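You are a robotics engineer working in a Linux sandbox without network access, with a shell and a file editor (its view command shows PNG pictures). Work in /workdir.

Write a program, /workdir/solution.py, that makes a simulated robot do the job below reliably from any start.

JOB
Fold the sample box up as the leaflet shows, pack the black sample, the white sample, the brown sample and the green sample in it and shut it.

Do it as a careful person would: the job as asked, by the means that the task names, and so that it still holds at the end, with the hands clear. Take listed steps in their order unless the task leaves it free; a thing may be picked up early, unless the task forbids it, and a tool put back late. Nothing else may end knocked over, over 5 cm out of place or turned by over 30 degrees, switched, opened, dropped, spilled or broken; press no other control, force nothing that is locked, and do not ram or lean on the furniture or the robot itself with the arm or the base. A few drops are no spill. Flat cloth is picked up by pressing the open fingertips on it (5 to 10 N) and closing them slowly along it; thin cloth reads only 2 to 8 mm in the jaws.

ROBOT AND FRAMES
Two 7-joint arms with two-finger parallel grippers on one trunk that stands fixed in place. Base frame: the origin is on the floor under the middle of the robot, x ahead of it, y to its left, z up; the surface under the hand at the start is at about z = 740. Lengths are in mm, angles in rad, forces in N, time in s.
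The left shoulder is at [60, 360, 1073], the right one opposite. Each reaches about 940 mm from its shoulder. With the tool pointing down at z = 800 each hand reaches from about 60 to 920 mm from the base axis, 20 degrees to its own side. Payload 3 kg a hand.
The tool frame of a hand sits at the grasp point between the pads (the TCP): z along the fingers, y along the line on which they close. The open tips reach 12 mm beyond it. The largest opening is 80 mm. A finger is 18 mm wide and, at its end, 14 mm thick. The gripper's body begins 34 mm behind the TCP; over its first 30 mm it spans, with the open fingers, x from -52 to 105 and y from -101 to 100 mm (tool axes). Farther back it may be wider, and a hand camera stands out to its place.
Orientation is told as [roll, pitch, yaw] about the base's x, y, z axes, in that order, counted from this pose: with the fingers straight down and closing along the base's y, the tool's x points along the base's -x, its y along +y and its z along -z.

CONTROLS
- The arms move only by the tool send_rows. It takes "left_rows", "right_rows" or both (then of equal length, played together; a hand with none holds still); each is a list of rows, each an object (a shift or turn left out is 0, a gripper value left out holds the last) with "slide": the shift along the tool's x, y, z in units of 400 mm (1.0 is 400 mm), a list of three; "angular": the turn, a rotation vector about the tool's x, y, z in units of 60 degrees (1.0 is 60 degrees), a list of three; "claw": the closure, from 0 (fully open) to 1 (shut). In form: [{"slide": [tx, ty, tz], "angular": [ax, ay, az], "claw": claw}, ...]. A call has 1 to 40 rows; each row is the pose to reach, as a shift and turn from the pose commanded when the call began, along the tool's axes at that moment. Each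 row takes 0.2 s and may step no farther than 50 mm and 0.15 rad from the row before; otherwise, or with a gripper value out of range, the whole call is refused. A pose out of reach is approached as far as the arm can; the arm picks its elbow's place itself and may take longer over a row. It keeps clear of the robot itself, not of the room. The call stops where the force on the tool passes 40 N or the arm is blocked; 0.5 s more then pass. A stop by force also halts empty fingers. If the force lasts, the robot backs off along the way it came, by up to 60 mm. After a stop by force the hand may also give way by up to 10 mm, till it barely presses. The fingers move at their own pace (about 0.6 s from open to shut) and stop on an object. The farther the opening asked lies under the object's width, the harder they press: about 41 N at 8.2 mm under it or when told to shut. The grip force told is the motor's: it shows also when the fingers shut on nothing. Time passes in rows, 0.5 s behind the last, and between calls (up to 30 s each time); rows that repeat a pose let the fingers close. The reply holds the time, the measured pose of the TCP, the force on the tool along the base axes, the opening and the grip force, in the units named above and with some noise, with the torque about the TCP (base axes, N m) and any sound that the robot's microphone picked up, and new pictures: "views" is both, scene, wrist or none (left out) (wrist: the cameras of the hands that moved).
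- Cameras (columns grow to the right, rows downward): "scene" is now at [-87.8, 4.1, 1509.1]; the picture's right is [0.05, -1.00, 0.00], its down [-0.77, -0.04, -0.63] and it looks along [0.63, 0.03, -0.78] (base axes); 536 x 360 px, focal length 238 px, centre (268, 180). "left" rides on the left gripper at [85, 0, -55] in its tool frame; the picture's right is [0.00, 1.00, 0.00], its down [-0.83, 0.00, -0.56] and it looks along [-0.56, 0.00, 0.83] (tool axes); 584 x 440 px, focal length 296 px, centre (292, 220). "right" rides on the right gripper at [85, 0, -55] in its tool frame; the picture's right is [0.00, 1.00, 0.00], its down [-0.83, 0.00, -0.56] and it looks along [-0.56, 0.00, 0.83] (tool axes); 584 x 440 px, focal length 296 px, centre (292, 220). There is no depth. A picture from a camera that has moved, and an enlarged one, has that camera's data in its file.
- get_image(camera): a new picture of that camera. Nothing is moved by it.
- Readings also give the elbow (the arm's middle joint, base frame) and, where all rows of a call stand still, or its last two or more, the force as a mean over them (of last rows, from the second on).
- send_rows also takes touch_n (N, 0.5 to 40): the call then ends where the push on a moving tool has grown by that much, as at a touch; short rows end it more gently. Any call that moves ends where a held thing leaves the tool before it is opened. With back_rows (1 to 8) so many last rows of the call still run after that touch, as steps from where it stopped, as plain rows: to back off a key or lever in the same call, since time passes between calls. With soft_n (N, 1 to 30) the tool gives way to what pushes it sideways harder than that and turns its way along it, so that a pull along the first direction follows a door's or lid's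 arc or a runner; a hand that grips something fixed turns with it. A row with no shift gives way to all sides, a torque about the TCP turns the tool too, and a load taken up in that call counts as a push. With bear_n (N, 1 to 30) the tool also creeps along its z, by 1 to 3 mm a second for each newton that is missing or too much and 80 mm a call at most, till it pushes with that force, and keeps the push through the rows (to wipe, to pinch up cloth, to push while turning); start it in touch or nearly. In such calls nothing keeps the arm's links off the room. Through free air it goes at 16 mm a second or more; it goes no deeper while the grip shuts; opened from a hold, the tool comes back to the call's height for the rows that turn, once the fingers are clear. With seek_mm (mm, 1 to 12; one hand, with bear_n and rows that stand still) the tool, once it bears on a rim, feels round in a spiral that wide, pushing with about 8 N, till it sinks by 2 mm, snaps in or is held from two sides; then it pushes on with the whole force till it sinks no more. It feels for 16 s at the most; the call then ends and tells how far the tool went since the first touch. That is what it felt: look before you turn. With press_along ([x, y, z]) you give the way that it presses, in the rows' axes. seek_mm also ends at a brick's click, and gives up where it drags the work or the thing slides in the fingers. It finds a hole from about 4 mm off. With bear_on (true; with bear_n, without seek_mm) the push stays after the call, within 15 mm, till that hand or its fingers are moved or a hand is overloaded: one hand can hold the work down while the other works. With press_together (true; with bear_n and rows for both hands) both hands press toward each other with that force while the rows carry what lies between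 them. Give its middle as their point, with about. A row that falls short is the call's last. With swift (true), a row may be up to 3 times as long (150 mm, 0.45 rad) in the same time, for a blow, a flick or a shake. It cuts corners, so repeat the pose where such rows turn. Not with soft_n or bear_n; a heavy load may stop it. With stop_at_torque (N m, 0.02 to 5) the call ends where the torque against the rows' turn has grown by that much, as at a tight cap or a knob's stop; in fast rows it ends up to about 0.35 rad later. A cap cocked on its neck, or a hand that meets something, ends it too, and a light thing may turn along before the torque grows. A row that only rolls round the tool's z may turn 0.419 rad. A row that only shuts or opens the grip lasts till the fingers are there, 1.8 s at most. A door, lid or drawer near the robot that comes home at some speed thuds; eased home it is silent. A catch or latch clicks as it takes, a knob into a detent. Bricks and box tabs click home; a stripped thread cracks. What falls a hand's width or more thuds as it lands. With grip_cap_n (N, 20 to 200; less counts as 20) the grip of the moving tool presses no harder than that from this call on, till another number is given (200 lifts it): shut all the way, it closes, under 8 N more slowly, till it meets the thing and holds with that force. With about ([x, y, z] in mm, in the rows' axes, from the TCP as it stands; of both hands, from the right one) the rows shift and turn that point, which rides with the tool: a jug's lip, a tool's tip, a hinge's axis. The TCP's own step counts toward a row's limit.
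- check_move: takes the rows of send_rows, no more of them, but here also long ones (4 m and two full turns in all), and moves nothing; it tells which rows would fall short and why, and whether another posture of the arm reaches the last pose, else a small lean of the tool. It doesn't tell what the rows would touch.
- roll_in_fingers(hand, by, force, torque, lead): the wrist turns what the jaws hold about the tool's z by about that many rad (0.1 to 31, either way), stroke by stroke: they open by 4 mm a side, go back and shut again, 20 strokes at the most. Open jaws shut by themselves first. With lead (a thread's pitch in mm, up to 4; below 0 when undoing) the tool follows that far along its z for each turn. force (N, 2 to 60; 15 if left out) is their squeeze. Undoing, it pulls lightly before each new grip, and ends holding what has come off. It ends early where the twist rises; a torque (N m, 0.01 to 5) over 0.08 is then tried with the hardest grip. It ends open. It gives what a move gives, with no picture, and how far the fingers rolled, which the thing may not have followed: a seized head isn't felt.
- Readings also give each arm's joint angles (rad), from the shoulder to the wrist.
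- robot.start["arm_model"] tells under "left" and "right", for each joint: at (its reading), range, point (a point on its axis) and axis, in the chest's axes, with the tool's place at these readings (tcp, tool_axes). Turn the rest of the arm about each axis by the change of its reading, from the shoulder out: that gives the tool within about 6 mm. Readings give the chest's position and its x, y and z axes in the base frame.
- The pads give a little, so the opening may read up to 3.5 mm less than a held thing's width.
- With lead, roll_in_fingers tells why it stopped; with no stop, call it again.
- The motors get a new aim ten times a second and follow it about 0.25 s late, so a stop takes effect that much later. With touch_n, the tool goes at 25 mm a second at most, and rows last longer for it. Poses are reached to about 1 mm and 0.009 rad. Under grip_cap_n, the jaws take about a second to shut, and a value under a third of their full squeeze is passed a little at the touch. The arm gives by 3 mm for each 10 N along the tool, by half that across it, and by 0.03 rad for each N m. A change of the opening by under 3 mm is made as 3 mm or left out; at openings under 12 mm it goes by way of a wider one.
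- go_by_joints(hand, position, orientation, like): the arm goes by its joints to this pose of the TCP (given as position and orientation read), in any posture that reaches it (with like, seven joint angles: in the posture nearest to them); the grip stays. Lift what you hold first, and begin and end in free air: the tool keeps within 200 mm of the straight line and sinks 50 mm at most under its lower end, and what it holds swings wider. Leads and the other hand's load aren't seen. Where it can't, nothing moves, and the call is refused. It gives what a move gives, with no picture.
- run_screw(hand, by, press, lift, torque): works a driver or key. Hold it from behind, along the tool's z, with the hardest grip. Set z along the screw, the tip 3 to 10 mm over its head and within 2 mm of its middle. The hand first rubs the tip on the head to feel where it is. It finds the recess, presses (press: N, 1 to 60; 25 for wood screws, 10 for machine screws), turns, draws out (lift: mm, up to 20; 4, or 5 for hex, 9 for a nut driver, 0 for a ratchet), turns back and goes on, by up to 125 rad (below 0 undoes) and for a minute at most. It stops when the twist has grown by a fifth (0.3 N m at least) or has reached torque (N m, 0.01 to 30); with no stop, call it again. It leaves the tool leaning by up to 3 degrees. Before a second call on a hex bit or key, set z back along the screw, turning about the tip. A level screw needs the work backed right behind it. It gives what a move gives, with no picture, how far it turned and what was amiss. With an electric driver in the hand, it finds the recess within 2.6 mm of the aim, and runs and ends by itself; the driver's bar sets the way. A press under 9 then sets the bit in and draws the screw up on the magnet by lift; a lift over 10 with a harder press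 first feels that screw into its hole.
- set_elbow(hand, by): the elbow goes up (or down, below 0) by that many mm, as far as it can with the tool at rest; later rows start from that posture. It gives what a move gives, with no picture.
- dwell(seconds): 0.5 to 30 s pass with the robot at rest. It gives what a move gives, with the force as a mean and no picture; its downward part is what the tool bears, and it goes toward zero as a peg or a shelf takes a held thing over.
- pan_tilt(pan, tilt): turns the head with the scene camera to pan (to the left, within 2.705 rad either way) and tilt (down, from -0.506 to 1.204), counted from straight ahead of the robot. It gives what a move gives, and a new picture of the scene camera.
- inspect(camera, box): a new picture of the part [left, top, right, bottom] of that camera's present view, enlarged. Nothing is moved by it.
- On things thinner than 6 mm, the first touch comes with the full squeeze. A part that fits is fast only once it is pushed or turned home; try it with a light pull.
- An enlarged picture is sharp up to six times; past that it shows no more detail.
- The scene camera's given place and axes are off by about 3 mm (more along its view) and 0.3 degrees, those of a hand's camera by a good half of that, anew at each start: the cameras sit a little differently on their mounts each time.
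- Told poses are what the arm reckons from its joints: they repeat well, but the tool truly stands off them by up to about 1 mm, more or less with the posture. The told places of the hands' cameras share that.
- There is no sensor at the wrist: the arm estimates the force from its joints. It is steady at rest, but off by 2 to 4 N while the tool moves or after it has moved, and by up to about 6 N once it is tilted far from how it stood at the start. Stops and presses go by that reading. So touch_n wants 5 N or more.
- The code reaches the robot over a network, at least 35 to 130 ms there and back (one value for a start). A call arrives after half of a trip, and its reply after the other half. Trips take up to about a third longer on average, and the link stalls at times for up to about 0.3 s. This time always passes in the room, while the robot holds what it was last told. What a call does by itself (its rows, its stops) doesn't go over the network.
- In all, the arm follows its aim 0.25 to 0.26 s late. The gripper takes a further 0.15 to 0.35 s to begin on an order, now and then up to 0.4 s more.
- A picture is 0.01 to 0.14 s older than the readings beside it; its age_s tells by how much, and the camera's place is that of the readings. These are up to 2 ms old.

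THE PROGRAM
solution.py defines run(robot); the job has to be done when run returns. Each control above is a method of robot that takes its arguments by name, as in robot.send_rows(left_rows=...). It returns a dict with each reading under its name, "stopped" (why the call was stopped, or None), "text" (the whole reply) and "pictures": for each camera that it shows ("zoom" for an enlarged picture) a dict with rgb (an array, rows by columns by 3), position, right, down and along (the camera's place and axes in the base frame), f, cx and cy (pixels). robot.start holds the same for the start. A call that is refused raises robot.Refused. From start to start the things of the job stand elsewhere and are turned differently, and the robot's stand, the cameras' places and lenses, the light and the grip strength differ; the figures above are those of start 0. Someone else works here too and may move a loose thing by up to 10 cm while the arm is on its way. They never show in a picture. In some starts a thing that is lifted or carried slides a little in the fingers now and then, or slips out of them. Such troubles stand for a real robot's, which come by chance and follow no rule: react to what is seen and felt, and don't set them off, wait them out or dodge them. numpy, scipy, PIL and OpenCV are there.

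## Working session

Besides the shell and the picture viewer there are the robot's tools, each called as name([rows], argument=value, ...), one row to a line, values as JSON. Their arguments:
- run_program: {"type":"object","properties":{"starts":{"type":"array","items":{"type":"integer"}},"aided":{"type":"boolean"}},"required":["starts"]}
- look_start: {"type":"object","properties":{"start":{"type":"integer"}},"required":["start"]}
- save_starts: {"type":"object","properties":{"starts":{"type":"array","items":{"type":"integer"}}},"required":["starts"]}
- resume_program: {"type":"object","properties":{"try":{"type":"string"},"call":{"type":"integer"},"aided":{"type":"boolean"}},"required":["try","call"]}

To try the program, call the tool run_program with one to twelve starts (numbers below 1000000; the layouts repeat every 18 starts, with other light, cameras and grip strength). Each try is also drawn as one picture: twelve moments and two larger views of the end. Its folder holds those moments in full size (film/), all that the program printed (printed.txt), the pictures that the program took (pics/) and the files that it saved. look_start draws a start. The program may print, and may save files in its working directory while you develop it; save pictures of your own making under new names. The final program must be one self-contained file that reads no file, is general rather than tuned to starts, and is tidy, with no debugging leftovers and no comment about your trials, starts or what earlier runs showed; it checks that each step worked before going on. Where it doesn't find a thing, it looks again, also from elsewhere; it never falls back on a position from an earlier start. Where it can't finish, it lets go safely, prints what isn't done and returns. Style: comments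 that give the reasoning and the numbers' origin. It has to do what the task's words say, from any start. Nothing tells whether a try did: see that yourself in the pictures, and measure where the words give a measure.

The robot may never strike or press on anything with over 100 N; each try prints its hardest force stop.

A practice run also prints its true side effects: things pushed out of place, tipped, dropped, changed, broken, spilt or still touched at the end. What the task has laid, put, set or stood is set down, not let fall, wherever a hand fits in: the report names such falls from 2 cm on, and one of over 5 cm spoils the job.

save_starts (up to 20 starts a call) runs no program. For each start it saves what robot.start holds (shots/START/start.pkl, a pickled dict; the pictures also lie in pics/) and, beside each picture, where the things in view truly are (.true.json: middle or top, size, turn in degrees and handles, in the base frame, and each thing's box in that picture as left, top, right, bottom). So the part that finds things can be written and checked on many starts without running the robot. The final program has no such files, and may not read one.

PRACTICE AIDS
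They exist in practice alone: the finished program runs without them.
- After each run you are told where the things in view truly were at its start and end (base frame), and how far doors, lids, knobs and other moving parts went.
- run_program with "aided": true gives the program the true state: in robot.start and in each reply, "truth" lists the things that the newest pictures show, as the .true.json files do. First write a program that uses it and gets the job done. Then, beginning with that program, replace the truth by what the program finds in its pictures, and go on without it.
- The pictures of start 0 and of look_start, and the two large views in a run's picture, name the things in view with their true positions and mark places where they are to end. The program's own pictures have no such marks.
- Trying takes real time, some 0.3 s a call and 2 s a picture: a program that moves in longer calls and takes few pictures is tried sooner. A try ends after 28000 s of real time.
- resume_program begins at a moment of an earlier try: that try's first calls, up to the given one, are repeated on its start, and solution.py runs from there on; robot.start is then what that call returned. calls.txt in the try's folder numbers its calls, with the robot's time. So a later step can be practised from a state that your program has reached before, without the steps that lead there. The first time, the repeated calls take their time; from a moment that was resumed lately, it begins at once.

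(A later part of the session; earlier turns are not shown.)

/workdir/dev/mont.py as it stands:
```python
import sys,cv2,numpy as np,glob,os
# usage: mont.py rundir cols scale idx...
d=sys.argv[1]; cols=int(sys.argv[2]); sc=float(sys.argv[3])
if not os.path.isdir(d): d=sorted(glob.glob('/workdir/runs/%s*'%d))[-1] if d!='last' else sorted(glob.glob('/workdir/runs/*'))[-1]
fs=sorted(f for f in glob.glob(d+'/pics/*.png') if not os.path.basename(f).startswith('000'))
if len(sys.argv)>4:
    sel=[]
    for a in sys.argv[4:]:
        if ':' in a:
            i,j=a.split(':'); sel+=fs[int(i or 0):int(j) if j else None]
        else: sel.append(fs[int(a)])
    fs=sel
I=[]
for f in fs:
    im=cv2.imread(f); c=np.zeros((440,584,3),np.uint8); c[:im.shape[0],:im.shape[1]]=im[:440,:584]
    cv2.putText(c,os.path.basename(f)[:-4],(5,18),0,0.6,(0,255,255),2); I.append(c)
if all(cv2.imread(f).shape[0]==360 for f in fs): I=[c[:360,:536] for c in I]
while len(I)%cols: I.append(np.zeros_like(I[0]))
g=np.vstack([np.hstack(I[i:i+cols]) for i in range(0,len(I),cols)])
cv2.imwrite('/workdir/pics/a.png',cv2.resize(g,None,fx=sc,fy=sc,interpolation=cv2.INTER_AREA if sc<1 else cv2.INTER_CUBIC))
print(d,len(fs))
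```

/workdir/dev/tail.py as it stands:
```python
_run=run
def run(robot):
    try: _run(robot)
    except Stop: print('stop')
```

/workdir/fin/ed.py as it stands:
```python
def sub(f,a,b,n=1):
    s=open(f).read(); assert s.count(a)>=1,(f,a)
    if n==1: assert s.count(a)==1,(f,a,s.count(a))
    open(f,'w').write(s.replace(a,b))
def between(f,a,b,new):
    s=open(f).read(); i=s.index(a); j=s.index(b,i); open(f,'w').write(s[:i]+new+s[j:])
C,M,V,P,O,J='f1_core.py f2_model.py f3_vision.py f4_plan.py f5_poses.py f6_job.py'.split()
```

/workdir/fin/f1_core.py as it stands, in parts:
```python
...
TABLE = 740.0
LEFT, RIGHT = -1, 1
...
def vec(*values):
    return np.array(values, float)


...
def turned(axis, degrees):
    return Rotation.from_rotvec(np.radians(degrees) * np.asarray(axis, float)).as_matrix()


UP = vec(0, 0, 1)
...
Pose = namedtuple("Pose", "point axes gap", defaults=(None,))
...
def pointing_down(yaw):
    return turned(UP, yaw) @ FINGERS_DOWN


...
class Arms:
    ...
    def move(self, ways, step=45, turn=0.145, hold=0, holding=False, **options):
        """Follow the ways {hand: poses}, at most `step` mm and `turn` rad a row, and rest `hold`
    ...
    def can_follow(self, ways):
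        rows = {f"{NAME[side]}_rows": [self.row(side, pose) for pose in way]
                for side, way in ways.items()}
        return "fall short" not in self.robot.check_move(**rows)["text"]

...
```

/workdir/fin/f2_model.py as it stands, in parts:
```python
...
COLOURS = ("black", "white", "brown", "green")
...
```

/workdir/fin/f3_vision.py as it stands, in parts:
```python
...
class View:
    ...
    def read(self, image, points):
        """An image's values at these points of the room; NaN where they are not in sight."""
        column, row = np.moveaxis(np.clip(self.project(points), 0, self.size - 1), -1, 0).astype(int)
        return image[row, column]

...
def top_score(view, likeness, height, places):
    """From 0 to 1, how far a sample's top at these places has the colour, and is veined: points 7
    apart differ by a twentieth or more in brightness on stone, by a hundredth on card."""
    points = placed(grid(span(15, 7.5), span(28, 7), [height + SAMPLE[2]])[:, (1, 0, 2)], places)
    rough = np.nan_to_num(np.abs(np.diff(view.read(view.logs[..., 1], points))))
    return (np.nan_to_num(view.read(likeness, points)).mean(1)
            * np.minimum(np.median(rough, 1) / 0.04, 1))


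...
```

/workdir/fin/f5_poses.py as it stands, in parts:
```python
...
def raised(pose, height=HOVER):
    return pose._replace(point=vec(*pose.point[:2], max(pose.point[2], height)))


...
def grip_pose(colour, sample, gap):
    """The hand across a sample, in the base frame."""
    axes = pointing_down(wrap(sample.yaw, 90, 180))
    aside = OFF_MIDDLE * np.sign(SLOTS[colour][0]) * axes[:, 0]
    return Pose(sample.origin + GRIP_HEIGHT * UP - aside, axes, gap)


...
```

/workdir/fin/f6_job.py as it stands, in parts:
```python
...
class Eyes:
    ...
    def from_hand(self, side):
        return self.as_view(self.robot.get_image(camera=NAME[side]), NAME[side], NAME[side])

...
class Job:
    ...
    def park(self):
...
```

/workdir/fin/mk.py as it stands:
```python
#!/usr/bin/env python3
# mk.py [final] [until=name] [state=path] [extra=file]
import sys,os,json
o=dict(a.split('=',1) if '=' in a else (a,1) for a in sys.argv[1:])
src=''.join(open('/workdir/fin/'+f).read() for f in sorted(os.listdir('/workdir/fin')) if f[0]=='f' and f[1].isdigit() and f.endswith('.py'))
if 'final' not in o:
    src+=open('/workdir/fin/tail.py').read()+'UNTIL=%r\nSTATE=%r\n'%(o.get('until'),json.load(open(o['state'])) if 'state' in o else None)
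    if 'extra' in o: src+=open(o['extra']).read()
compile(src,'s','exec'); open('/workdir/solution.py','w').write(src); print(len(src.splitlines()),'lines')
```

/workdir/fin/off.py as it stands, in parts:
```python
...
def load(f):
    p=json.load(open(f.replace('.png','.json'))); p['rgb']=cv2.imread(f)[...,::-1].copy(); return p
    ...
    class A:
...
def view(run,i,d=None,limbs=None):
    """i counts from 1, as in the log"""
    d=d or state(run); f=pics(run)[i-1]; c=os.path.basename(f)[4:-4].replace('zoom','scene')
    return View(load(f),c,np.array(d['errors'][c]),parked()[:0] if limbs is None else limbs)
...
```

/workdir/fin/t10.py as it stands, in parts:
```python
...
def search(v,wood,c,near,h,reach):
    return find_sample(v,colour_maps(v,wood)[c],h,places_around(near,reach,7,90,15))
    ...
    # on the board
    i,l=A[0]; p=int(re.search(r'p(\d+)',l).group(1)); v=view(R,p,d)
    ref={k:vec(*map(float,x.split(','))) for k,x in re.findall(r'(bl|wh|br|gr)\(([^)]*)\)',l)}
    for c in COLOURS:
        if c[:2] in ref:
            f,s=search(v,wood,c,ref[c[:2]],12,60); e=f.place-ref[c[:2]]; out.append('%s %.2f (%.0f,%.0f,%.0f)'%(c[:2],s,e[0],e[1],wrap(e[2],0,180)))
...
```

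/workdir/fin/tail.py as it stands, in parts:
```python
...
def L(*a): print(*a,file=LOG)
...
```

```bash
cd /workdir/fin; python3 - <<'EOF'
from ed import *
sub(V,'rough = np.nan_to_num(np.abs(np.diff(view.read(view.logs[..., 1], points))))','rough = np.nan_to_num(np.abs(np.diff(view.read(view.logs[..., 1], points), 2)))')
sub(V,'np.median(rough, 1) / 0.04, 1','np.median(rough, 1) / 0.1, 1')
s=open('t10.py').read()
s=s.replace("i,l=A[0];","i,l=A[3];").replace("    for c in COLOURS:\n        if c[:2] in ref:","    out.append(re.search(r'\\) (\\([0-9,]*\\)) cpu',l).group(1))\n    for c in COLOURS:\n        if c[:2] in ref:")
open('t10.py','w').write(s)
EOF
python3 t10.py
```

```text
38 (4,2,3,2) bl 0.74 (-3,6,-4) wh 0.93 (0,0,2) br 0.76 (1,-0,0) gr 0.77 (1,-2,1) | empty 0.50 0.32 0.03 0.00
39 (2,2,2,1) bl 0.93 (1,-1,1) wh 1.00 (0,0,0) br 0.80 (1,0,0) gr 0.92 (-1,0,-2) | box bl 0.77 (-0,-0,-1) wh 0.99 (-1,-1,0) br 0.74 (-1,-1,-3) gr 0.72 (-2,-1,4) | empty 0.40 0.31 0.08 0.00
40 (4,2,3,2) bl 0.71 (1,0,0) wh 0.99 (-1,0,1) br 0.70 (0,2,-1) gr 0.89 (-1,0,-2) | box bl 0.71 (-2,1,2) wh 0.99 (-2,-0,0) br 0.80 (-3,-0,-1) gr 0.71 (0,1,2) | empty 0.29 0.30 0.14 0.01
41 (2,5,3,4) bl 0.70 (-3,3,-3) wh 0.96 (1,-2,0) br 0.72 (0,1,1) gr 0.77 (1,-1,0) | box bl 0.62 (29,-8,-88) wh 1.00 (3,-1,2) br 0.83 (-1,0,-4) gr 0.79 (-2,-0,4) | empty 0.39 0.25 0.07 0.00
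42 (2,1,1,1) bl 0.67 (-1,6,-1) wh 0.96 (-1,0,0) br 0.74 (2,0,0) gr 0.70 (-1,7,3)
43 (5,4,5,4) bl 0.97 (-1,0,2) wh 0.94 (-1,-0,1) br 0.88 (0,1,1) gr 0.90 (-1,1,-1) | box bl 0.88 (3,-2,-3) wh 1.00 (0,-2,0) br 0.82 (4,-3,-4) gr 0.61 (4,-4,0) | empty 0.45 0.26 0.05 0.01
44 (3,2,3,2) bl 0.83 (1,1,0) wh 0.99 (-0,0,0) br 0.76 (1,0,1) gr 0.90 (1,0,1) | box bl 0.80 (1,-1,-2) wh 1.00 (1,-1,1) br 0.77 (-0,-0,-4) gr 0.64 (-4,-0,4) | empty 0.41 0.28 0.07 0.00
45 (1,2,2,5) bl 0.78 (-1,-1,-2) wh 1.00 (1,0,2) br 0.70 (-1,1,1) gr 0.80 (2,-1,-2) | empty 0.50 0.23 0.11 0.01
46 (1,1,22,21) bl 0.78 (-1,-1,-3) wh 1.00 (0,-1,0) br 0.60 (21,-4,1) gr 0.62 (19,-1,-2) | empty 0.47 0.27 0.04 0.00
47 (1,1,2,1) bl 0.85 (-0,1,0) wh 0.99 (1,1,0) br 0.78 (2,1,-2) gr 0.87 (0,1,1) | box bl 0.65 (18,-3,-84) wh 1.00 (-1,-0,0) br 0.69 (2,1,-3) gr 0.75 (-1,-1,4) | empty 0.51 0.25 0.11 0.00
49 (2,0,1,1) bl 0.91 (1,-1,-1) wh 1.00 (1,0,0) br 0.84 (1,0,-1) gr 0.91 (-1,1,0) | empty 0.50 0.31 0.13 0.00
50 (0,1,20,1) bl 0.70 (0,4,-2) wh 0.98 (0,-1,1) br 0.78 (18,-3,1) gr 0.71 (-1,1,-2) | box bl 0.77 (2,0,-1) wh 1.00 (1,-0,1) br 0.67 (-0,1,-1) gr 0.66 (-1,0,6) | empty 0.51 0.36 0.10 0.00
14.231756687164307
0 [141.   28.3   0. ] 1.0 0.9370683169525847
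3 [139.9  26.5   3. ] 1.0 0.9300616562475496
12 [137.5  20.6  12. ] 2.0 0.8609268176017852
```

```bash
cd /workdir/fin; grep -E "^STEP|PRINT" ../runs/069_start46/log.txt | cut -c1-90 | tail -12; cat > xs/reach.py <<'EOF'
def CUSTOM(job,P):
    A=job.arms
    for x,y in ((820,-106),(832,-106),(845,-106),(860,-106),(880,-106),(860,-250),(880,-250),(800,0),(820,0)):
        row=[]
        for lean in (0,6,12):
            way=vec(x-60,y+360,0); way/=np.linalg.norm(way)
            ax=turned(np.cross(way,UP),lean)@pointing_down(86)
            row.append(''.join('Y' if A.can_follow({RIGHT:[Pose(vec(x,y,TABLE+z),ax)]}) else '-' for z in (26,60,100,150)))
        L('REACH',x,y,'%.0f'%np.hypot(x-60,y+360),row)
    for c,s in job.eyes.around.samples.items():
        for z in (110,80):
            try: A.move({RIGHT:[raised(grip_pose(c,s,62),TABLE+z)]},hold=1)
            except Trouble as e: L(e)
            job.eyes.from_hand(RIGHT); L('PIC',P.np,c,z,[(t['centre'],t['yaw']) for t in P.samples])
    job.park()
EOF
ls ../runs/069_start46/state*
```

```text
STEP #423 t=740 brown sample ['right'] room 26 elbows (-26,535,1335) (-25,-535,1335)
STEP #444 t=770 green sample ['right'] room 26 elbows (-26,536,1335) (-25,-535,1335)
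PRINT #448 Trouble with the green sample: the fingers met something beside it
STEP #455 t=784 green sample ['right'] room 26 elbows (-26,536,1334) (-27,-544,1328)
PRINT #459 Trouble with the green sample: the fingers met something beside it
STEP #466 t=799 green sample ['right'] room 27 elbows (-26,536,1334) (-33,-550,1322)
PRINT #469 Trouble with the green sample: a hand cannot reach its place
STEP #474 t=814 green sample ['right'] room -5 elbows (-26,536,1334) (-25,-535,1335)
PRINT #478 Trouble with the green sample: the fingers met something beside it
STEP #483 t=827 green sample ['right'] room -5 elbows (-26,537,1334) (-30,-543,1328)
PRINT #487 Trouble with the green sample: the fingers met something beside it
PRINT stopped the green sample failed five times
../runs/069_start46/state_123.json
../runs/069_start46/state_154.json
../runs/069_start46/state_195.json
../runs/069_start46/state_24.json
../runs/069_start46/state_255.json
../runs/069_start46/state_302.json
../runs/069_start46/state_335.json
../runs/069_start46/state_369.json
../runs/069_start46/state_402.json
../runs/069_start46/state_421.json
../runs/069_start46/state_442.json
../runs/069_start46/state_453.json
../runs/069_start46/state_464.json
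../runs/069_start46/state_474.json
../runs/069_start46/state_483.json
../runs/069_start46/state_58.json
../runs/069_start46/state_92.json
```

```bash
cd /workdir/fin; grep -E "^STEP" ../runs/069_start46/log.txt | cut -c1-50 | sed -n 8,11p; python3 - <<'EOF'
import json
d=json.load(open('/workdir/runs/069_start46/state_369.json')); print(d['finished'],d['samples'])
d['samples']['green']=[832,-106,-94,12]; d['samples']['brown'][0]+=20; json.dump(d,open('/tmp/s.json','w'))
EOF
./mk.py state=/tmp/s.json extra=xs/reach.py
```

```text
STEP #303 t=550 right wing ['right', 'left'] room 
STEP #336 t=604 left wing ['left', 'right'] room 2
STEP #385 t=685 black sample ['right'] room 26 elb
STEP #404 t=712 white sample ['right'] room 27 elb
['flap', 'front wall', 'left ears', 'left side', 'left wing', 'right ears', 'right side', 'right wing'] {'black': [601.1386359572363, -70.71674718767234, -95.0, 12.0], 'white': [676.8795453190787, -82.57224906255745, -103.0, 12.0], 'brown': [753.6204546809213, -94.92775093744255, -101.0, 12.0], 'green': [810.8613640427637, -104.78325281232766, -94.0, 12.0]}
2017 lines
```

resume_program(try="069_start46", call=369, aided=true)

```text
start 46: the program ran to its end; ended at 685 s after 126 calls; force stops 0; side effects: none; picture: runs/076_start46/film.png
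truly, at the start (base frame, mm): sample box middle [567.0, 161.0, 741.0], turned -87.0 degrees; sample middle [600.0, -70.0, 762.0], turned -96.0 degrees; sample box inside top [569.0, 161.0, 743.0], turned -87.0 degrees; sample middle [678.0, -82.0, 762.0], turned -103.0 degrees; sample middle [755.0, -94.0, 762.0], turned -101.0 degrees; sample middle [832.0, -106.0, 762.0], turned -94.0 degrees; sample box left side middle [561.0, 284.0, 741.0], turned to 0.0 degrees (shut 90.0, open 0.0); sample box left back ear middle [664.0, 288.0, 741.0], turned to 0.0 degrees (shut 90.0, open 0.0); sample box back wall middle [670.0, 166.0, 741.0], turned to -0.0 degrees (shut 90.0, open 0.0); sample box left lid wing middle [766.0, 284.0, 741.0], turned to 0.0 degrees (shut 90.0, open 0.0); sample box left front ear middle [456.0, 279.0, 741.0], turned to -0.0 degrees (shut 90.0, open 0.0); sample box lid middle [768.0, 170.0, 741.0], turned to 0.0 degrees (shut 90.0, open 0.0); sample box front wall middle [464.0, 156.0, 741.0], turned to -0.0 degrees (shut 90.0, open 0.0); sample box wall top middle [439.0, 155.0, 741.0], turned to -0.0 degrees (shut 90.0, open 0.0); sample box right side middle [573.0, 38.0, 741.0], turned to 0.0 degrees (shut 90.0, open 0.0); sample box right back ear middle [676.0, 43.0, 741.0], turned to 0.0 degrees (shut 90.0, open 0.0)
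truly, at the end (base frame, mm): sample box middle [403.0, 166.0, 742.0], turned -86.0 degrees; sample middle [600.0, -70.0, 762.0], turned -96.0 degrees; sample box inside top [404.0, 167.0, 743.0], turned -86.0 degrees; sample middle [678.0, -82.0, 762.0], turned -103.0 degrees; sample middle [755.0, -94.0, 762.0], turned -101.0 degrees; sample middle [832.0, -106.0, 762.0], turned -94.0 degrees; sample box left side middle [395.0, 268.0, 763.0], turned to 89.6 degrees (shut 90.0, open 0.0); sample box left back ear middle [476.0, 249.0, 763.0], turned to 87.0 degrees (shut 90.0, open 0.0); sample box left lid wing middle [599.0, 287.0, 755.0], turned to 57.0 degrees (shut 90.0, open 0.0); box leaflet middle [801.0, 545.0, 873.0], turned -78.0 degrees; sample box wall top middle [324.0, 161.0, 785.0], turned to 78.6 degrees (shut 90.0, open 0.0); sample box front wall middle [321.0, 161.0, 763.0], turned to 89.4 degrees (shut 90.0, open 0.0); sample box back wall middle [506.0, 174.0, 742.0], turned to -0.0 degrees (shut 90.0, open 0.0)
truly, parts that move: sample box left side turns from 90 (shut) to 0 (open) degrees: 0 at the start, 0 to 141.2 on the way, 89.6 at the end; sample box left back ear turns from 90 (shut) to 0 (open) degrees: 0 at the start, -14.3 to 148 on the way, 87 at the end; sample box back wall turns from 90 (shut) to 0 (open) degrees: -0 at the start, -1 to 0.3 on the way, -0 at the end; sample box left lid wing turns from 90 (shut) to 0 (open) degrees: 0 at the start, 0 to 101 on the way, 57 at the end; sample box left front ear turns from 90 (shut) to 0 (open) degrees: -0 at the start, -14.4 to 145.8 on the way, 89.5 at the end; sample box lid turns from 90 (shut) to 0 (open) degrees: 0 at the start, 0 to 0.1 on the way, 0 at the end; sample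 box front wall turns from 90 (shut) to 0 (open) degrees: -0 at the start, -0 to 92.1 on the way, 89.4 at the end; sample box wall top turns from 90 (shut) to 0 (open) degrees: -0 at the start, -0.7 to 98.4 on the way, 78.6 at the end
```

```bash
cd /workdir/fin; grep -E "REACH|PIC|reach|Error" ../runs/076_start46/log.txt | cut -c1-220; python3 ../dev/mont.py /workdir/runs/076_start46 4 0.62 1:9
```

```text
REACH 820 -106 801 ['YYYY', 'YYYY', 'YYYY']
REACH 832 -106 813 ['----', 'YYYY', 'YYYY']
REACH 845 -106 825 ['----', '-YYY', 'YYYY']
REACH 860 -106 839 ['----', '----', 'YYYY']
REACH 880 -106 858 ['----', '----', '----']
REACH 860 -250 808 ['-YYY', 'YYYY', 'YYYY']
REACH 880 -250 827 ['----', '-YYY', 'YYYY']
REACH 800 0 823 ['----', 'YYYY', 'YYYY']
REACH 820 0 841 ['----', '----', 'YYYY']
PIC 2 black 110 [([600.0, -70.0, 762.0], -96.0), ([678.0, -82.0, 762.0], -103.0), ([755.0, -94.0, 762.0], -101.0), ([832.0, -106.0, 762.0], -94.0)]
PIC 3 black 80 [([600.0, -70.0, 762.0], -96.0), ([678.0, -82.0, 762.0], -103.0), ([755.0, -94.0, 762.0], -101.0), ([832.0, -106.0, 762.0], -94.0)]
PIC 4 white 110 [([600.0, -70.0, 762.0], -96.0), ([678.0, -82.0, 762.0], -103.0), ([755.0, -94.0, 762.0], -101.0), ([832.0, -106.0, 762.0], -94.0)]
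PIC 5 white 80 [([600.0, -70.0, 762.0], -96.0), ([678.0, -82.0, 762.0], -103.0), ([755.0, -94.0, 762.0], -101.0), ([832.0, -106.0, 762.0], -94.0)]
PIC 6 brown 110 [([600.0, -70.0, 762.0], -96.0), ([678.0, -82.0, 762.0], -103.0), ([755.0, -94.0, 762.0], -101.0), ([832.0, -106.0, 762.0], -94.0)]
PIC 7 brown 80 [([600.0, -70.0, 762.0], -96.0), ([678.0, -82.0, 762.0], -103.0), ([755.0, -94.0, 762.0], -101.0), ([832.0, -106.0, 762.0], -94.0)]
  #491 678 send_ 3  R(294.0,402.4,108.3) F(0,-1,-1) w62.2  right hand out of reach, approached as far as the arm can: row 2 (row 2: the arm is stretched; short by 7.0 mm and 0.017 rad)
a hand cannot reach its place
PIC 8 green 110 [([600.0, -70.0, 762.0], -96.0), ([678.0, -82.0, 762.0], -103.0), ([755.0, -94.0, 762.0], -101.0), ([832.0, -106.0, 762.0], -94.0)]
  #493 679 send_ 2  R(295.2,402.3,105.7) F(0,-1,-2) w62.2  right hand out of reach, approached as far as the arm can: row 1 (row 1: the arm is stretched; short by 27.0 mm and 0.017 rad)
a hand cannot reach its place
PIC 9 green 80 [([600.0, -70.0, 762.0], -96.0), ([678.0, -82.0, 762.0], -103.0), ([755.0, -94.0, 762.0], -101.0), ([832.0, -106.0, 762.0], -94.0)]
/workdir/runs/076_start46 8
```

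View /workdir/pics/a.png

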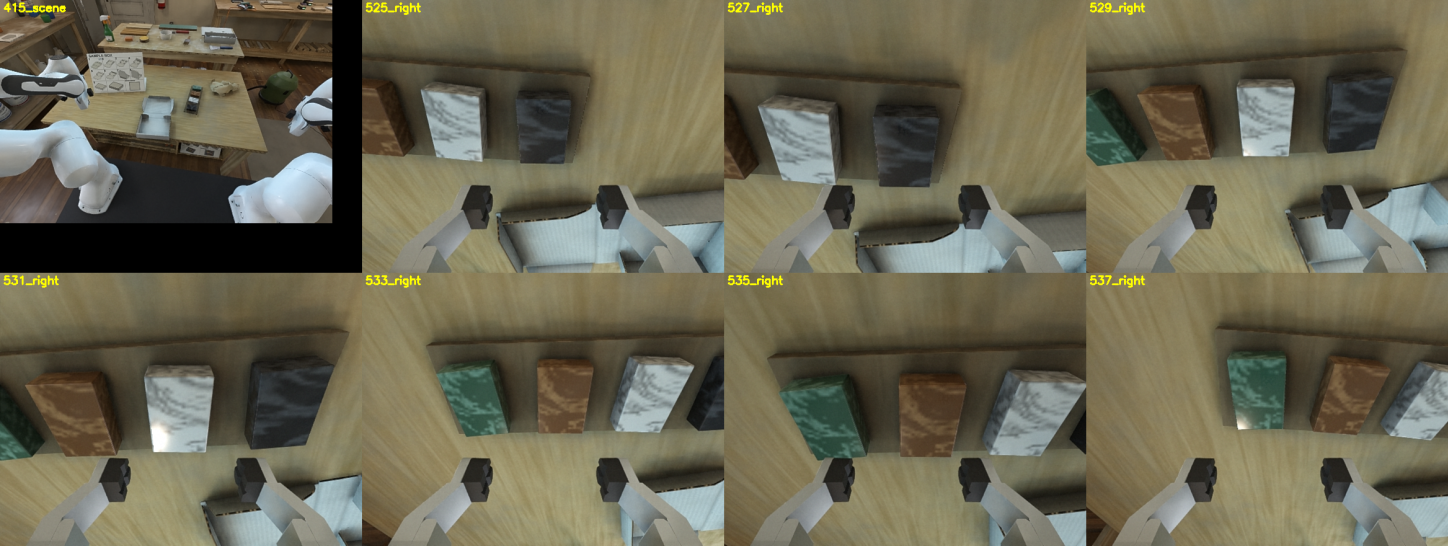

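```bash
cd /workdir/fin; wc -l f*.py tail.py; cat f1_core.py f2_model.py
```

```text
  264 f1_core.py
  134 f2_model.py
  332 f3_vision.py
  133 f4_plan.py
  116 f5_poses.py
  898 f6_job.py
  123 tail.py
 2000 total
"""Fold the sample box, pack the four stone samples in it and shut it.

The box is a die-cut blank of 3 mm card that lies flat, inside up.  One hand pins it with shut
fingertips while the other bends a panel; card springs back, so each crease is bent well past
the angle at which it is to stay.  Every step starts from a fresh look, is checked by camera,
touch or ear, and is tried again if it failed.  Where the leaflet or the sample board leaves a
hand no room, the blank is first slid to a better place by one of its side walls.

Lengths are in mm and angles in degrees.  The box's own frame has its origin on the table under
the middle of the floor, u to the right, v toward the lid and z up.
"""
import contextlib
import itertools
import math
import re
from collections import Counter, namedtuple

import cv2
import numpy as np
from scipy.ndimage import uniform_filter1d
from scipy.sparse import csr_matrix
from scipy.sparse.csgraph import dijkstra
from scipy.spatial import cKDTree
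from scipy.spatial.transform import Rotation

TABLE = 740.0
LEFT, RIGHT = -1, 1
SIDES = (LEFT, RIGHT)
NAME = {LEFT: "left", RIGHT: "right"}


class Trouble(Exception):
    """A step did not go as it should."""


class OutOfReach(Trouble):
    """An arm was stopped by its joints' ends, the robot's body or the other arm."""


# --------------------------------------------------------------------------- geometry

def vec(*values):
    return np.array(values, float)


def sin(degrees):
    return np.sin(np.radians(degrees))


def cos(degrees):
    return np.cos(np.radians(degrees))


def ray(degrees):
    return vec(cos(degrees), sin(degrees))


def polar(point):
    return math.hypot(*point[:2]), math.degrees(math.atan2(point[1], point[0]))


def wrap(degrees, middle=0.0, period=360.0):
    return (degrees - middle + period / 2) % period + middle - period / 2


def turned(axis, degrees):
    return Rotation.from_rotvec(np.radians(degrees) * np.asarray(axis, float)).as_matrix()


UP = vec(0, 0, 1)
FINGERS_DOWN = np.diag([-1.0, 1.0, -1.0])

# A hand's pose: TCP, tool axes as columns, and the opening of the jaws (None leaves it).
Pose = namedtuple("Pose", "point axes gap", defaults=(None,))


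def tool_axes(camera_side, fingers=(0, 0, -1)):
    """Tool axes from the way the fingers point and the side on which the hand's camera is."""
    z = vec(*fingers) / np.linalg.norm(fingers)
    x = vec(*camera_side) - z * np.dot(camera_side, z)
    x /= np.linalg.norm(x)
    return np.column_stack([x, np.cross(z, x), z])


class Frame:
    """The place and turn of something that lies on the table, or `height` above it."""

    def __init__(self, x, y, yaw, height=0.0):
        self.place = vec(x, y, yaw)
        self.origin = vec(x, y, TABLE + height)
        self.yaw = float(yaw)
        self.axes = turned(UP, yaw)

    def to_base(self, points):
        return self.origin + np.asarray(points, float) @ self.axes.T

    def to_own(self, points):
        return (np.asarray(points, float) - self.origin) @ self.axes

    def pose(self, own):
        return Pose(self.to_base(own.point), self.axes @ own.axes, own.gap)

    def distance(self, other, radius=150):
        """About how far a point at this radius moves between the two frames."""
        turn = np.radians(wrap(self.yaw - other.yaw))
        return np.linalg.norm(self.origin - other.origin) + radius * abs(turn)


def placed(points, places):
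    """Own points of a thing (n, 3) in the base frame for each of its places (m, 3): (m, n, 3)."""
    x, y, yaw = (np.asarray(places, np.float32)[:, i, None] for i in range(3))
    u, v, z = np.asarray(points, np.float32).T[:3]
    c, s = cos(yaw), sin(yaw)
    return np.stack([x + c * u - s * v, y + s * u + c * v, 0 * x + z + TABLE], -1)


def grid(*ranges):
    return np.stack(np.meshgrid(*ranges, indexing="ij"), -1).reshape(-1, len(ranges))


def in_parts(score, places):
    """Score many places a few thousand at a time, to spare memory."""
    return np.concatenate([score(places[i:i + 3000]) for i in range(0, len(places), 3000)])


def span(half, step):
    return np.arange(-(half // step), half // step + 1) * step


# --------------------------------------------------------------------------- the arms

def hand_yaw(side, axes):
    """The hand's yaw, counted within the wrist's range (about 70 +- 160 toward its own side)."""
    return wrap(np.degrees(math.atan2(-axes[1, 0], -axes[0, 0])), 70 * side)


def pointing_down(yaw):
    return turned(UP, yaw) @ FINGERS_DOWN


def in_step(ways):
    """Make the hands' ways equally long: the one that is done first waits."""
    longest = max(map(len, ways.values()))
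    return {side: way + way[-1:] * (longest - len(way)) for side, way in ways.items()}


def cut_up(starts, ways, step, turn):
    """Cut the hands' ways (of equal length) into poses at most `step` mm and `turn` rad apart."""
    poses, now = {side: [] for side in ways}, starts
    for goals in zip(*ways.values()):
        goals = dict(zip(ways, goals))
        shifts = {side: goals[side].point - now[side].point for side in ways}
        turns = {side: Rotation.from_matrix(now[side].axes.T @ goals[side].axes).as_rotvec()
                 for side in ways}
        count = max(1, *(math.ceil(max(np.linalg.norm(shifts[side]) / step,
                                       np.linalg.norm(turns[side]) / turn) - 1e-6)
                         for side in ways))
        for side in ways:
            for share in np.arange(1, count + 1) / count:
                part = Rotation.from_rotvec(turns[side] * share).as_matrix()
                poses[side].append(Pose(now[side].point + shifts[side] * share,
                                        now[side].axes @ part, goals[side].gap))
        now = goals
    return poses


class Arms:
    """Turns lists of poses in the base frame into rows, and keeps the robot's last reply."""

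    def __init__(self, robot):
        self.robot = robot
        self.reply = robot.start
        self.aim = {side: self.pose(side) for side in SIDES}
        self.pressing = set()
        self.clicks = 0

    def reading(self, side, what):
        return np.array(self.reply[f"{NAME[side]}_{what}"], float)

    def pose(self, side):
        turn = Rotation.from_euler("xyz", self.reading(side, "orientation"))
        return Pose(self.reading(side, "position"), turn.as_matrix() @ FINGERS_DOWN)

    def force(self, side):
        return self.reading(side, "ft_force")

    def opening(self, side):
        return float(self.reading(side, "gripper_width"))

    def note(self, reply, reset=()):
        self.reply = reply
        for line in reply["text"].splitlines():
            if line.startswith("heard"):
                self.clicks += line.count("click")
        for side in reset:
            self.aim[side] = self.pose(side)

    def wait(self, seconds):
        self.note(self.robot.dwell(seconds=seconds))

    def row(self, side, pose):
        start = self.aim[side]
        turn = Rotation.from_matrix(start.axes.T @ pose.axes).as_rotvec(degrees=True)
        row = {"slide": ((pose.point - start.point) @ start.axes / 400).tolist(),
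               "angular": (turn / 60).tolist()}
        if pose.gap is not None:
            row["claw"] = float(np.clip(1 - pose.gap / 80, 0, 1))
        return row

    def move(self, ways, step=45, turn=0.145, hold=0, holding=False, **options):
        """Follow the ways {hand: poses}, at most `step` mm and `turn` rad a row, and rest `hold`
        rows at the end.  Tells whether a touch (option touch_n) ended the move early."""
        poses = {side: way + way[-1:] * hold
                 for side, way in cut_up(self.aim, ways, step, turn).items()}
        done, total, restarts = 0, len(next(iter(poses.values()))), 0
        while done < total:
            part = {side: way[done:done + 40] for side, way in poses.items()}
            rows = {f"{NAME[side]}_rows": [self.row(side, pose) for pose in way]
                    for side, way in part.items()}
            reply = self.robot.send_rows(**rows, **options)
            why = reply["stopped"] or ""
            short = "out of reach" in reply["text"]
            self.aim.update({side: way[-1] for side, way in part.items()})
            self.note(reply, SIDES if why else ways if short or "bear_n" in options else ())
            if "left the tool" in why and not holding and restarts < 8:
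                # Card that slides between open fingers counts as held and lost: just go on.
                restarts += 1
                done += int(re.search(r"row (\d+)", why).group(1)) - 1
            elif "as much as was asked" in why:
                return True
            elif why:
                raise Trouble(why)
            elif short and any(np.linalg.norm(self.aim[side].point - way[-1].point) > 4
                               for side, way in part.items()):
                raise OutOfReach("a hand cannot reach its place")
            else:
                done += 40
        return False

    def can_follow(self, ways):
        rows = {f"{NAME[side]}_rows": [self.row(side, pose) for pose in way]
                for side, way in ways.items()}
        return "fall short" not in self.robot.check_move(**rows)["text"]

    def lag(self, side):
        """By how much friction or a load keeps the hand off its aim; to be added to the next."""
        return np.clip(self.aim[side].point - self.pose(side).point, -4, 4)

    def bear(self, side, newtons):
        self.move({side: [self.aim[side]]}, hold=6, bear_n=newtons, bear_on=True)
        self.pressing.add(side)

    def ease_off(self):
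        """Lift the hands that press.  The push may have crept, so the pose is read anew."""
        for side in self.pressing:
            point, axes, _ = self.aim[side]
            self.move({side: [Pose(point + 22 * UP, axes)]}, step=6)
            self.aim[side] = self.pose(side)
        self.pressing.clear()

    def by_joints(self, side, point, yaw, like):
        self.note(self.robot.go_by_joints(hand=NAME[side], position=list(map(float, point)),
                                          orientation=[0, 0, math.radians(yaw)],
                                          like=list(map(float, like))), [side])


# --------------------------------------------------------------------------- the things

# The blank as it lies flat, measured on rectified pictures.  Each panel turns about a hinge in
# the middle of the card's thickness; `out` leads from the hinge into the panel.
CARD = 3.0
Panel = namedtuple("Panel", "parent hinge out outline")


def both_halves(half):
    return half + [(-u, v) for u, v in reversed(half)]


PANELS = {
    "floor": Panel(None, (0, 0), (0, 1), both_halves([(101.3, -81.5), (101.3, 81.5)])),
    "front wall": Panel("floor", (0, -81.5), (0, -1),
                        both_halves([(103.5, -81.5), (103.5, -124.5)])),
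    "wall top": Panel("front wall", (0, -124.5), (0, -1),
                      both_halves([(99, -124.5), (99, -131.5)])),
    "inner wall": Panel("wall top", (0, -131.5), (0, -1), both_halves(
        [(99, -131.5), (96.5, -172.3), (75, -172.3), (73, -175.5), (40, -175.5), (38, -172.3)])),
    "back wall": Panel("floor", (0, 81.5), (0, 1), both_halves([(102, 81.5), (102, 124)])),
    "lid": Panel("back wall", (0, 124), (0, 1), both_halves([(97.3, 124), (97.3, 277.3)])),
    "flap": Panel("lid", (0, 277.3), (0, 1), both_halves([(91.5, 277.3), (81, 312.5)])),
}
PANELS.update({
    f"{NAME[s]} {name}": Panel(parent.format(NAME[s]), (s * hinge[0], hinge[1]),
                               (s * out[0], out[1]), [(s * u, v) for u, v in outline])
    for s in SIDES for name, parent, hinge, out, outline in (
        ("side", "floor", (101.3, 0), (1, 0), [(101.3, -78), (143.5, -78), (143.5, 78), (101.3, 78)]),
        ("front ear", "{} side", (0, -78), (0, -1),
         [(105.5, -78), (143, -78), (143, -115), (133, -134), (105.5, -134)]),
        ("back ear", "{} side", (0, 78), (0, 1),
         [(105.5, 78), (143, 78), (143, 110), (133, 129), (105.5, 129)]),
        ("wing", "lid", (97.3, 0), (1, 0),
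         [(97.3, 130), (111, 137), (119, 146), (132.5, 168.5), (132.5, 256), (97.3, 270)]))})

# The leaflet is an A3 page that leans back over a flat foot; the samples lie in a row on a board.
LEAFLET = vec(420, 193, 265)
LEAFLET_LEAN = 27.0
BOARD = vec(100, 310, 12)
SAMPLE = vec(70, 45, 20)
SAMPLE_PITCH = 78.0
COLOURS = ("black", "white", "brown", "green")


def children(name):
    return [child for child, panel in PANELS.items() if panel.parent == name]


def hinge_motions(angles):
    """For each panel the turn and shift that take it from the flat blank to its folded place.
    An angle of None is one that is not known."""
    motions = {None: (np.eye(3), np.zeros(3))}
    for name, panel in PANELS.items():
        axes, shift = motions[panel.parent]
        if angles.get(name):
            pivot = vec(*panel.hinge, CARD / 2)
            turn = turned((panel.out[1], -panel.out[0], 0), angles[name])
            axes, shift = axes @ turn, shift + axes @ (pivot - turn @ pivot)
        motions[name] = axes, shift
    return motions


def panel_borders():
    """Each straight border of a panel: its name, two ends, outward normal, and if it is a cut."""
    outlines = {name: np.array(panel.outline, np.float32) for name, panel in PANELS.items()}
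    for name, outline in outlines.items():
        sense = np.sign(cv2.contourArea(outline, oriented=True))
        for a, b in zip(outline.astype(float), np.roll(outline, -1, 0).astype(float)):
            out = sense * vec(b[1] - a[1], a[0] - b[0]) / np.linalg.norm(b - a)
            beside = tuple((a + b) / 2 + 0.5 * out)
            cut = all(cv2.pointPolygonTest(other, beside, False) < 0 for other in outlines.values())
            yield name, a, b, out, cut


BORDERS = list(panel_borders())


def border_marks():
    """Points 5 mm apart on the borders of both faces, the borders' directions, and the panels."""
    marks = [((*(a + (b - a) * (i + 0.5) / count), z), (-out[1], out[0], 0), name)
             for name, a, b, out, cut in BORDERS
             for count in [int(np.linalg.norm(b - a) / 5)] for i in range(count)
             for z in ((0, CARD) if cut else (0,))]
    return tuple(np.array(column) for column in zip(*marks))


MARKS, MARK_WAYS, MARK_PANELS = border_marks()
MARKS_OF = {name: MARK_PANELS == name for name in PANELS}


def folded_marks(angles):
    """The marks and their directions in the box's frame, with the panels at these angles."""
    points, ways = np.empty_like(MARKS), np.empty_like(MARKS)
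    motions = hinge_motions(angles)
    for name, own in MARKS_OF.items():
        axes, shift = motions[name]
        points[own], ways[own] = MARKS[own] @ axes.T + shift, MARK_WAYS[own] @ axes.T
    return points, ways


def hand_spheres(pose):
    """Spheres (x, y, z, radius) that cover a hand, from the robot's description and pictures."""
    jaw = (pose.gap or 0) / 2
    spheres = [(0, s * (jaw + 5), 3, 10) for s in SIDES] + [(0, s * (jaw + 13), -20, 15) for s in SIDES]
    spheres += [(0, y, z, 28) for y in (-74, -37, 0, 37, 74) for z in (-60, -92)]
    spheres += [(-35, 0, -53, 19), (55, 0, -80, 18), (86, 0, -58, 23), (0, -70, -128, 26),
                (0, 70, -128, 26), (0, 0, -140, 48), (0, 0, -200, 50)]
    spheres = np.array(spheres, float)
    spheres[:, :3] = pose.point + spheres[:, :3] @ pose.axes.T
    return spheres


def hands_apart(one, other):
    one, other = hand_spheres(one)[:, None], hand_spheres(other)
    return (np.linalg.norm((one - other)[..., :3], axis=-1) - (one + other)[..., 3]).min()


def shoulder(side):
    return vec(60, -360 * side, 1073)


def limb_spheres(arms):
    """Spheres that cover both arms and hands as they stand now, generously."""
    spheres = []
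    for side in SIDES:
        pose = arms.pose(side)._replace(gap=arms.opening(side))
        joints = (shoulder(side), arms.reading(side, "elbow"), pose.point - 250 * pose.axes[:, 2])
        spheres += [(*(a + t * (b - a)), 105) for a, b in zip(joints, joints[1:])
                    for t in np.linspace(0, 1, 7)]
        spheres += list(hand_spheres(pose) + (0, 0, 0, 3))
    return np.array(spheres)
```

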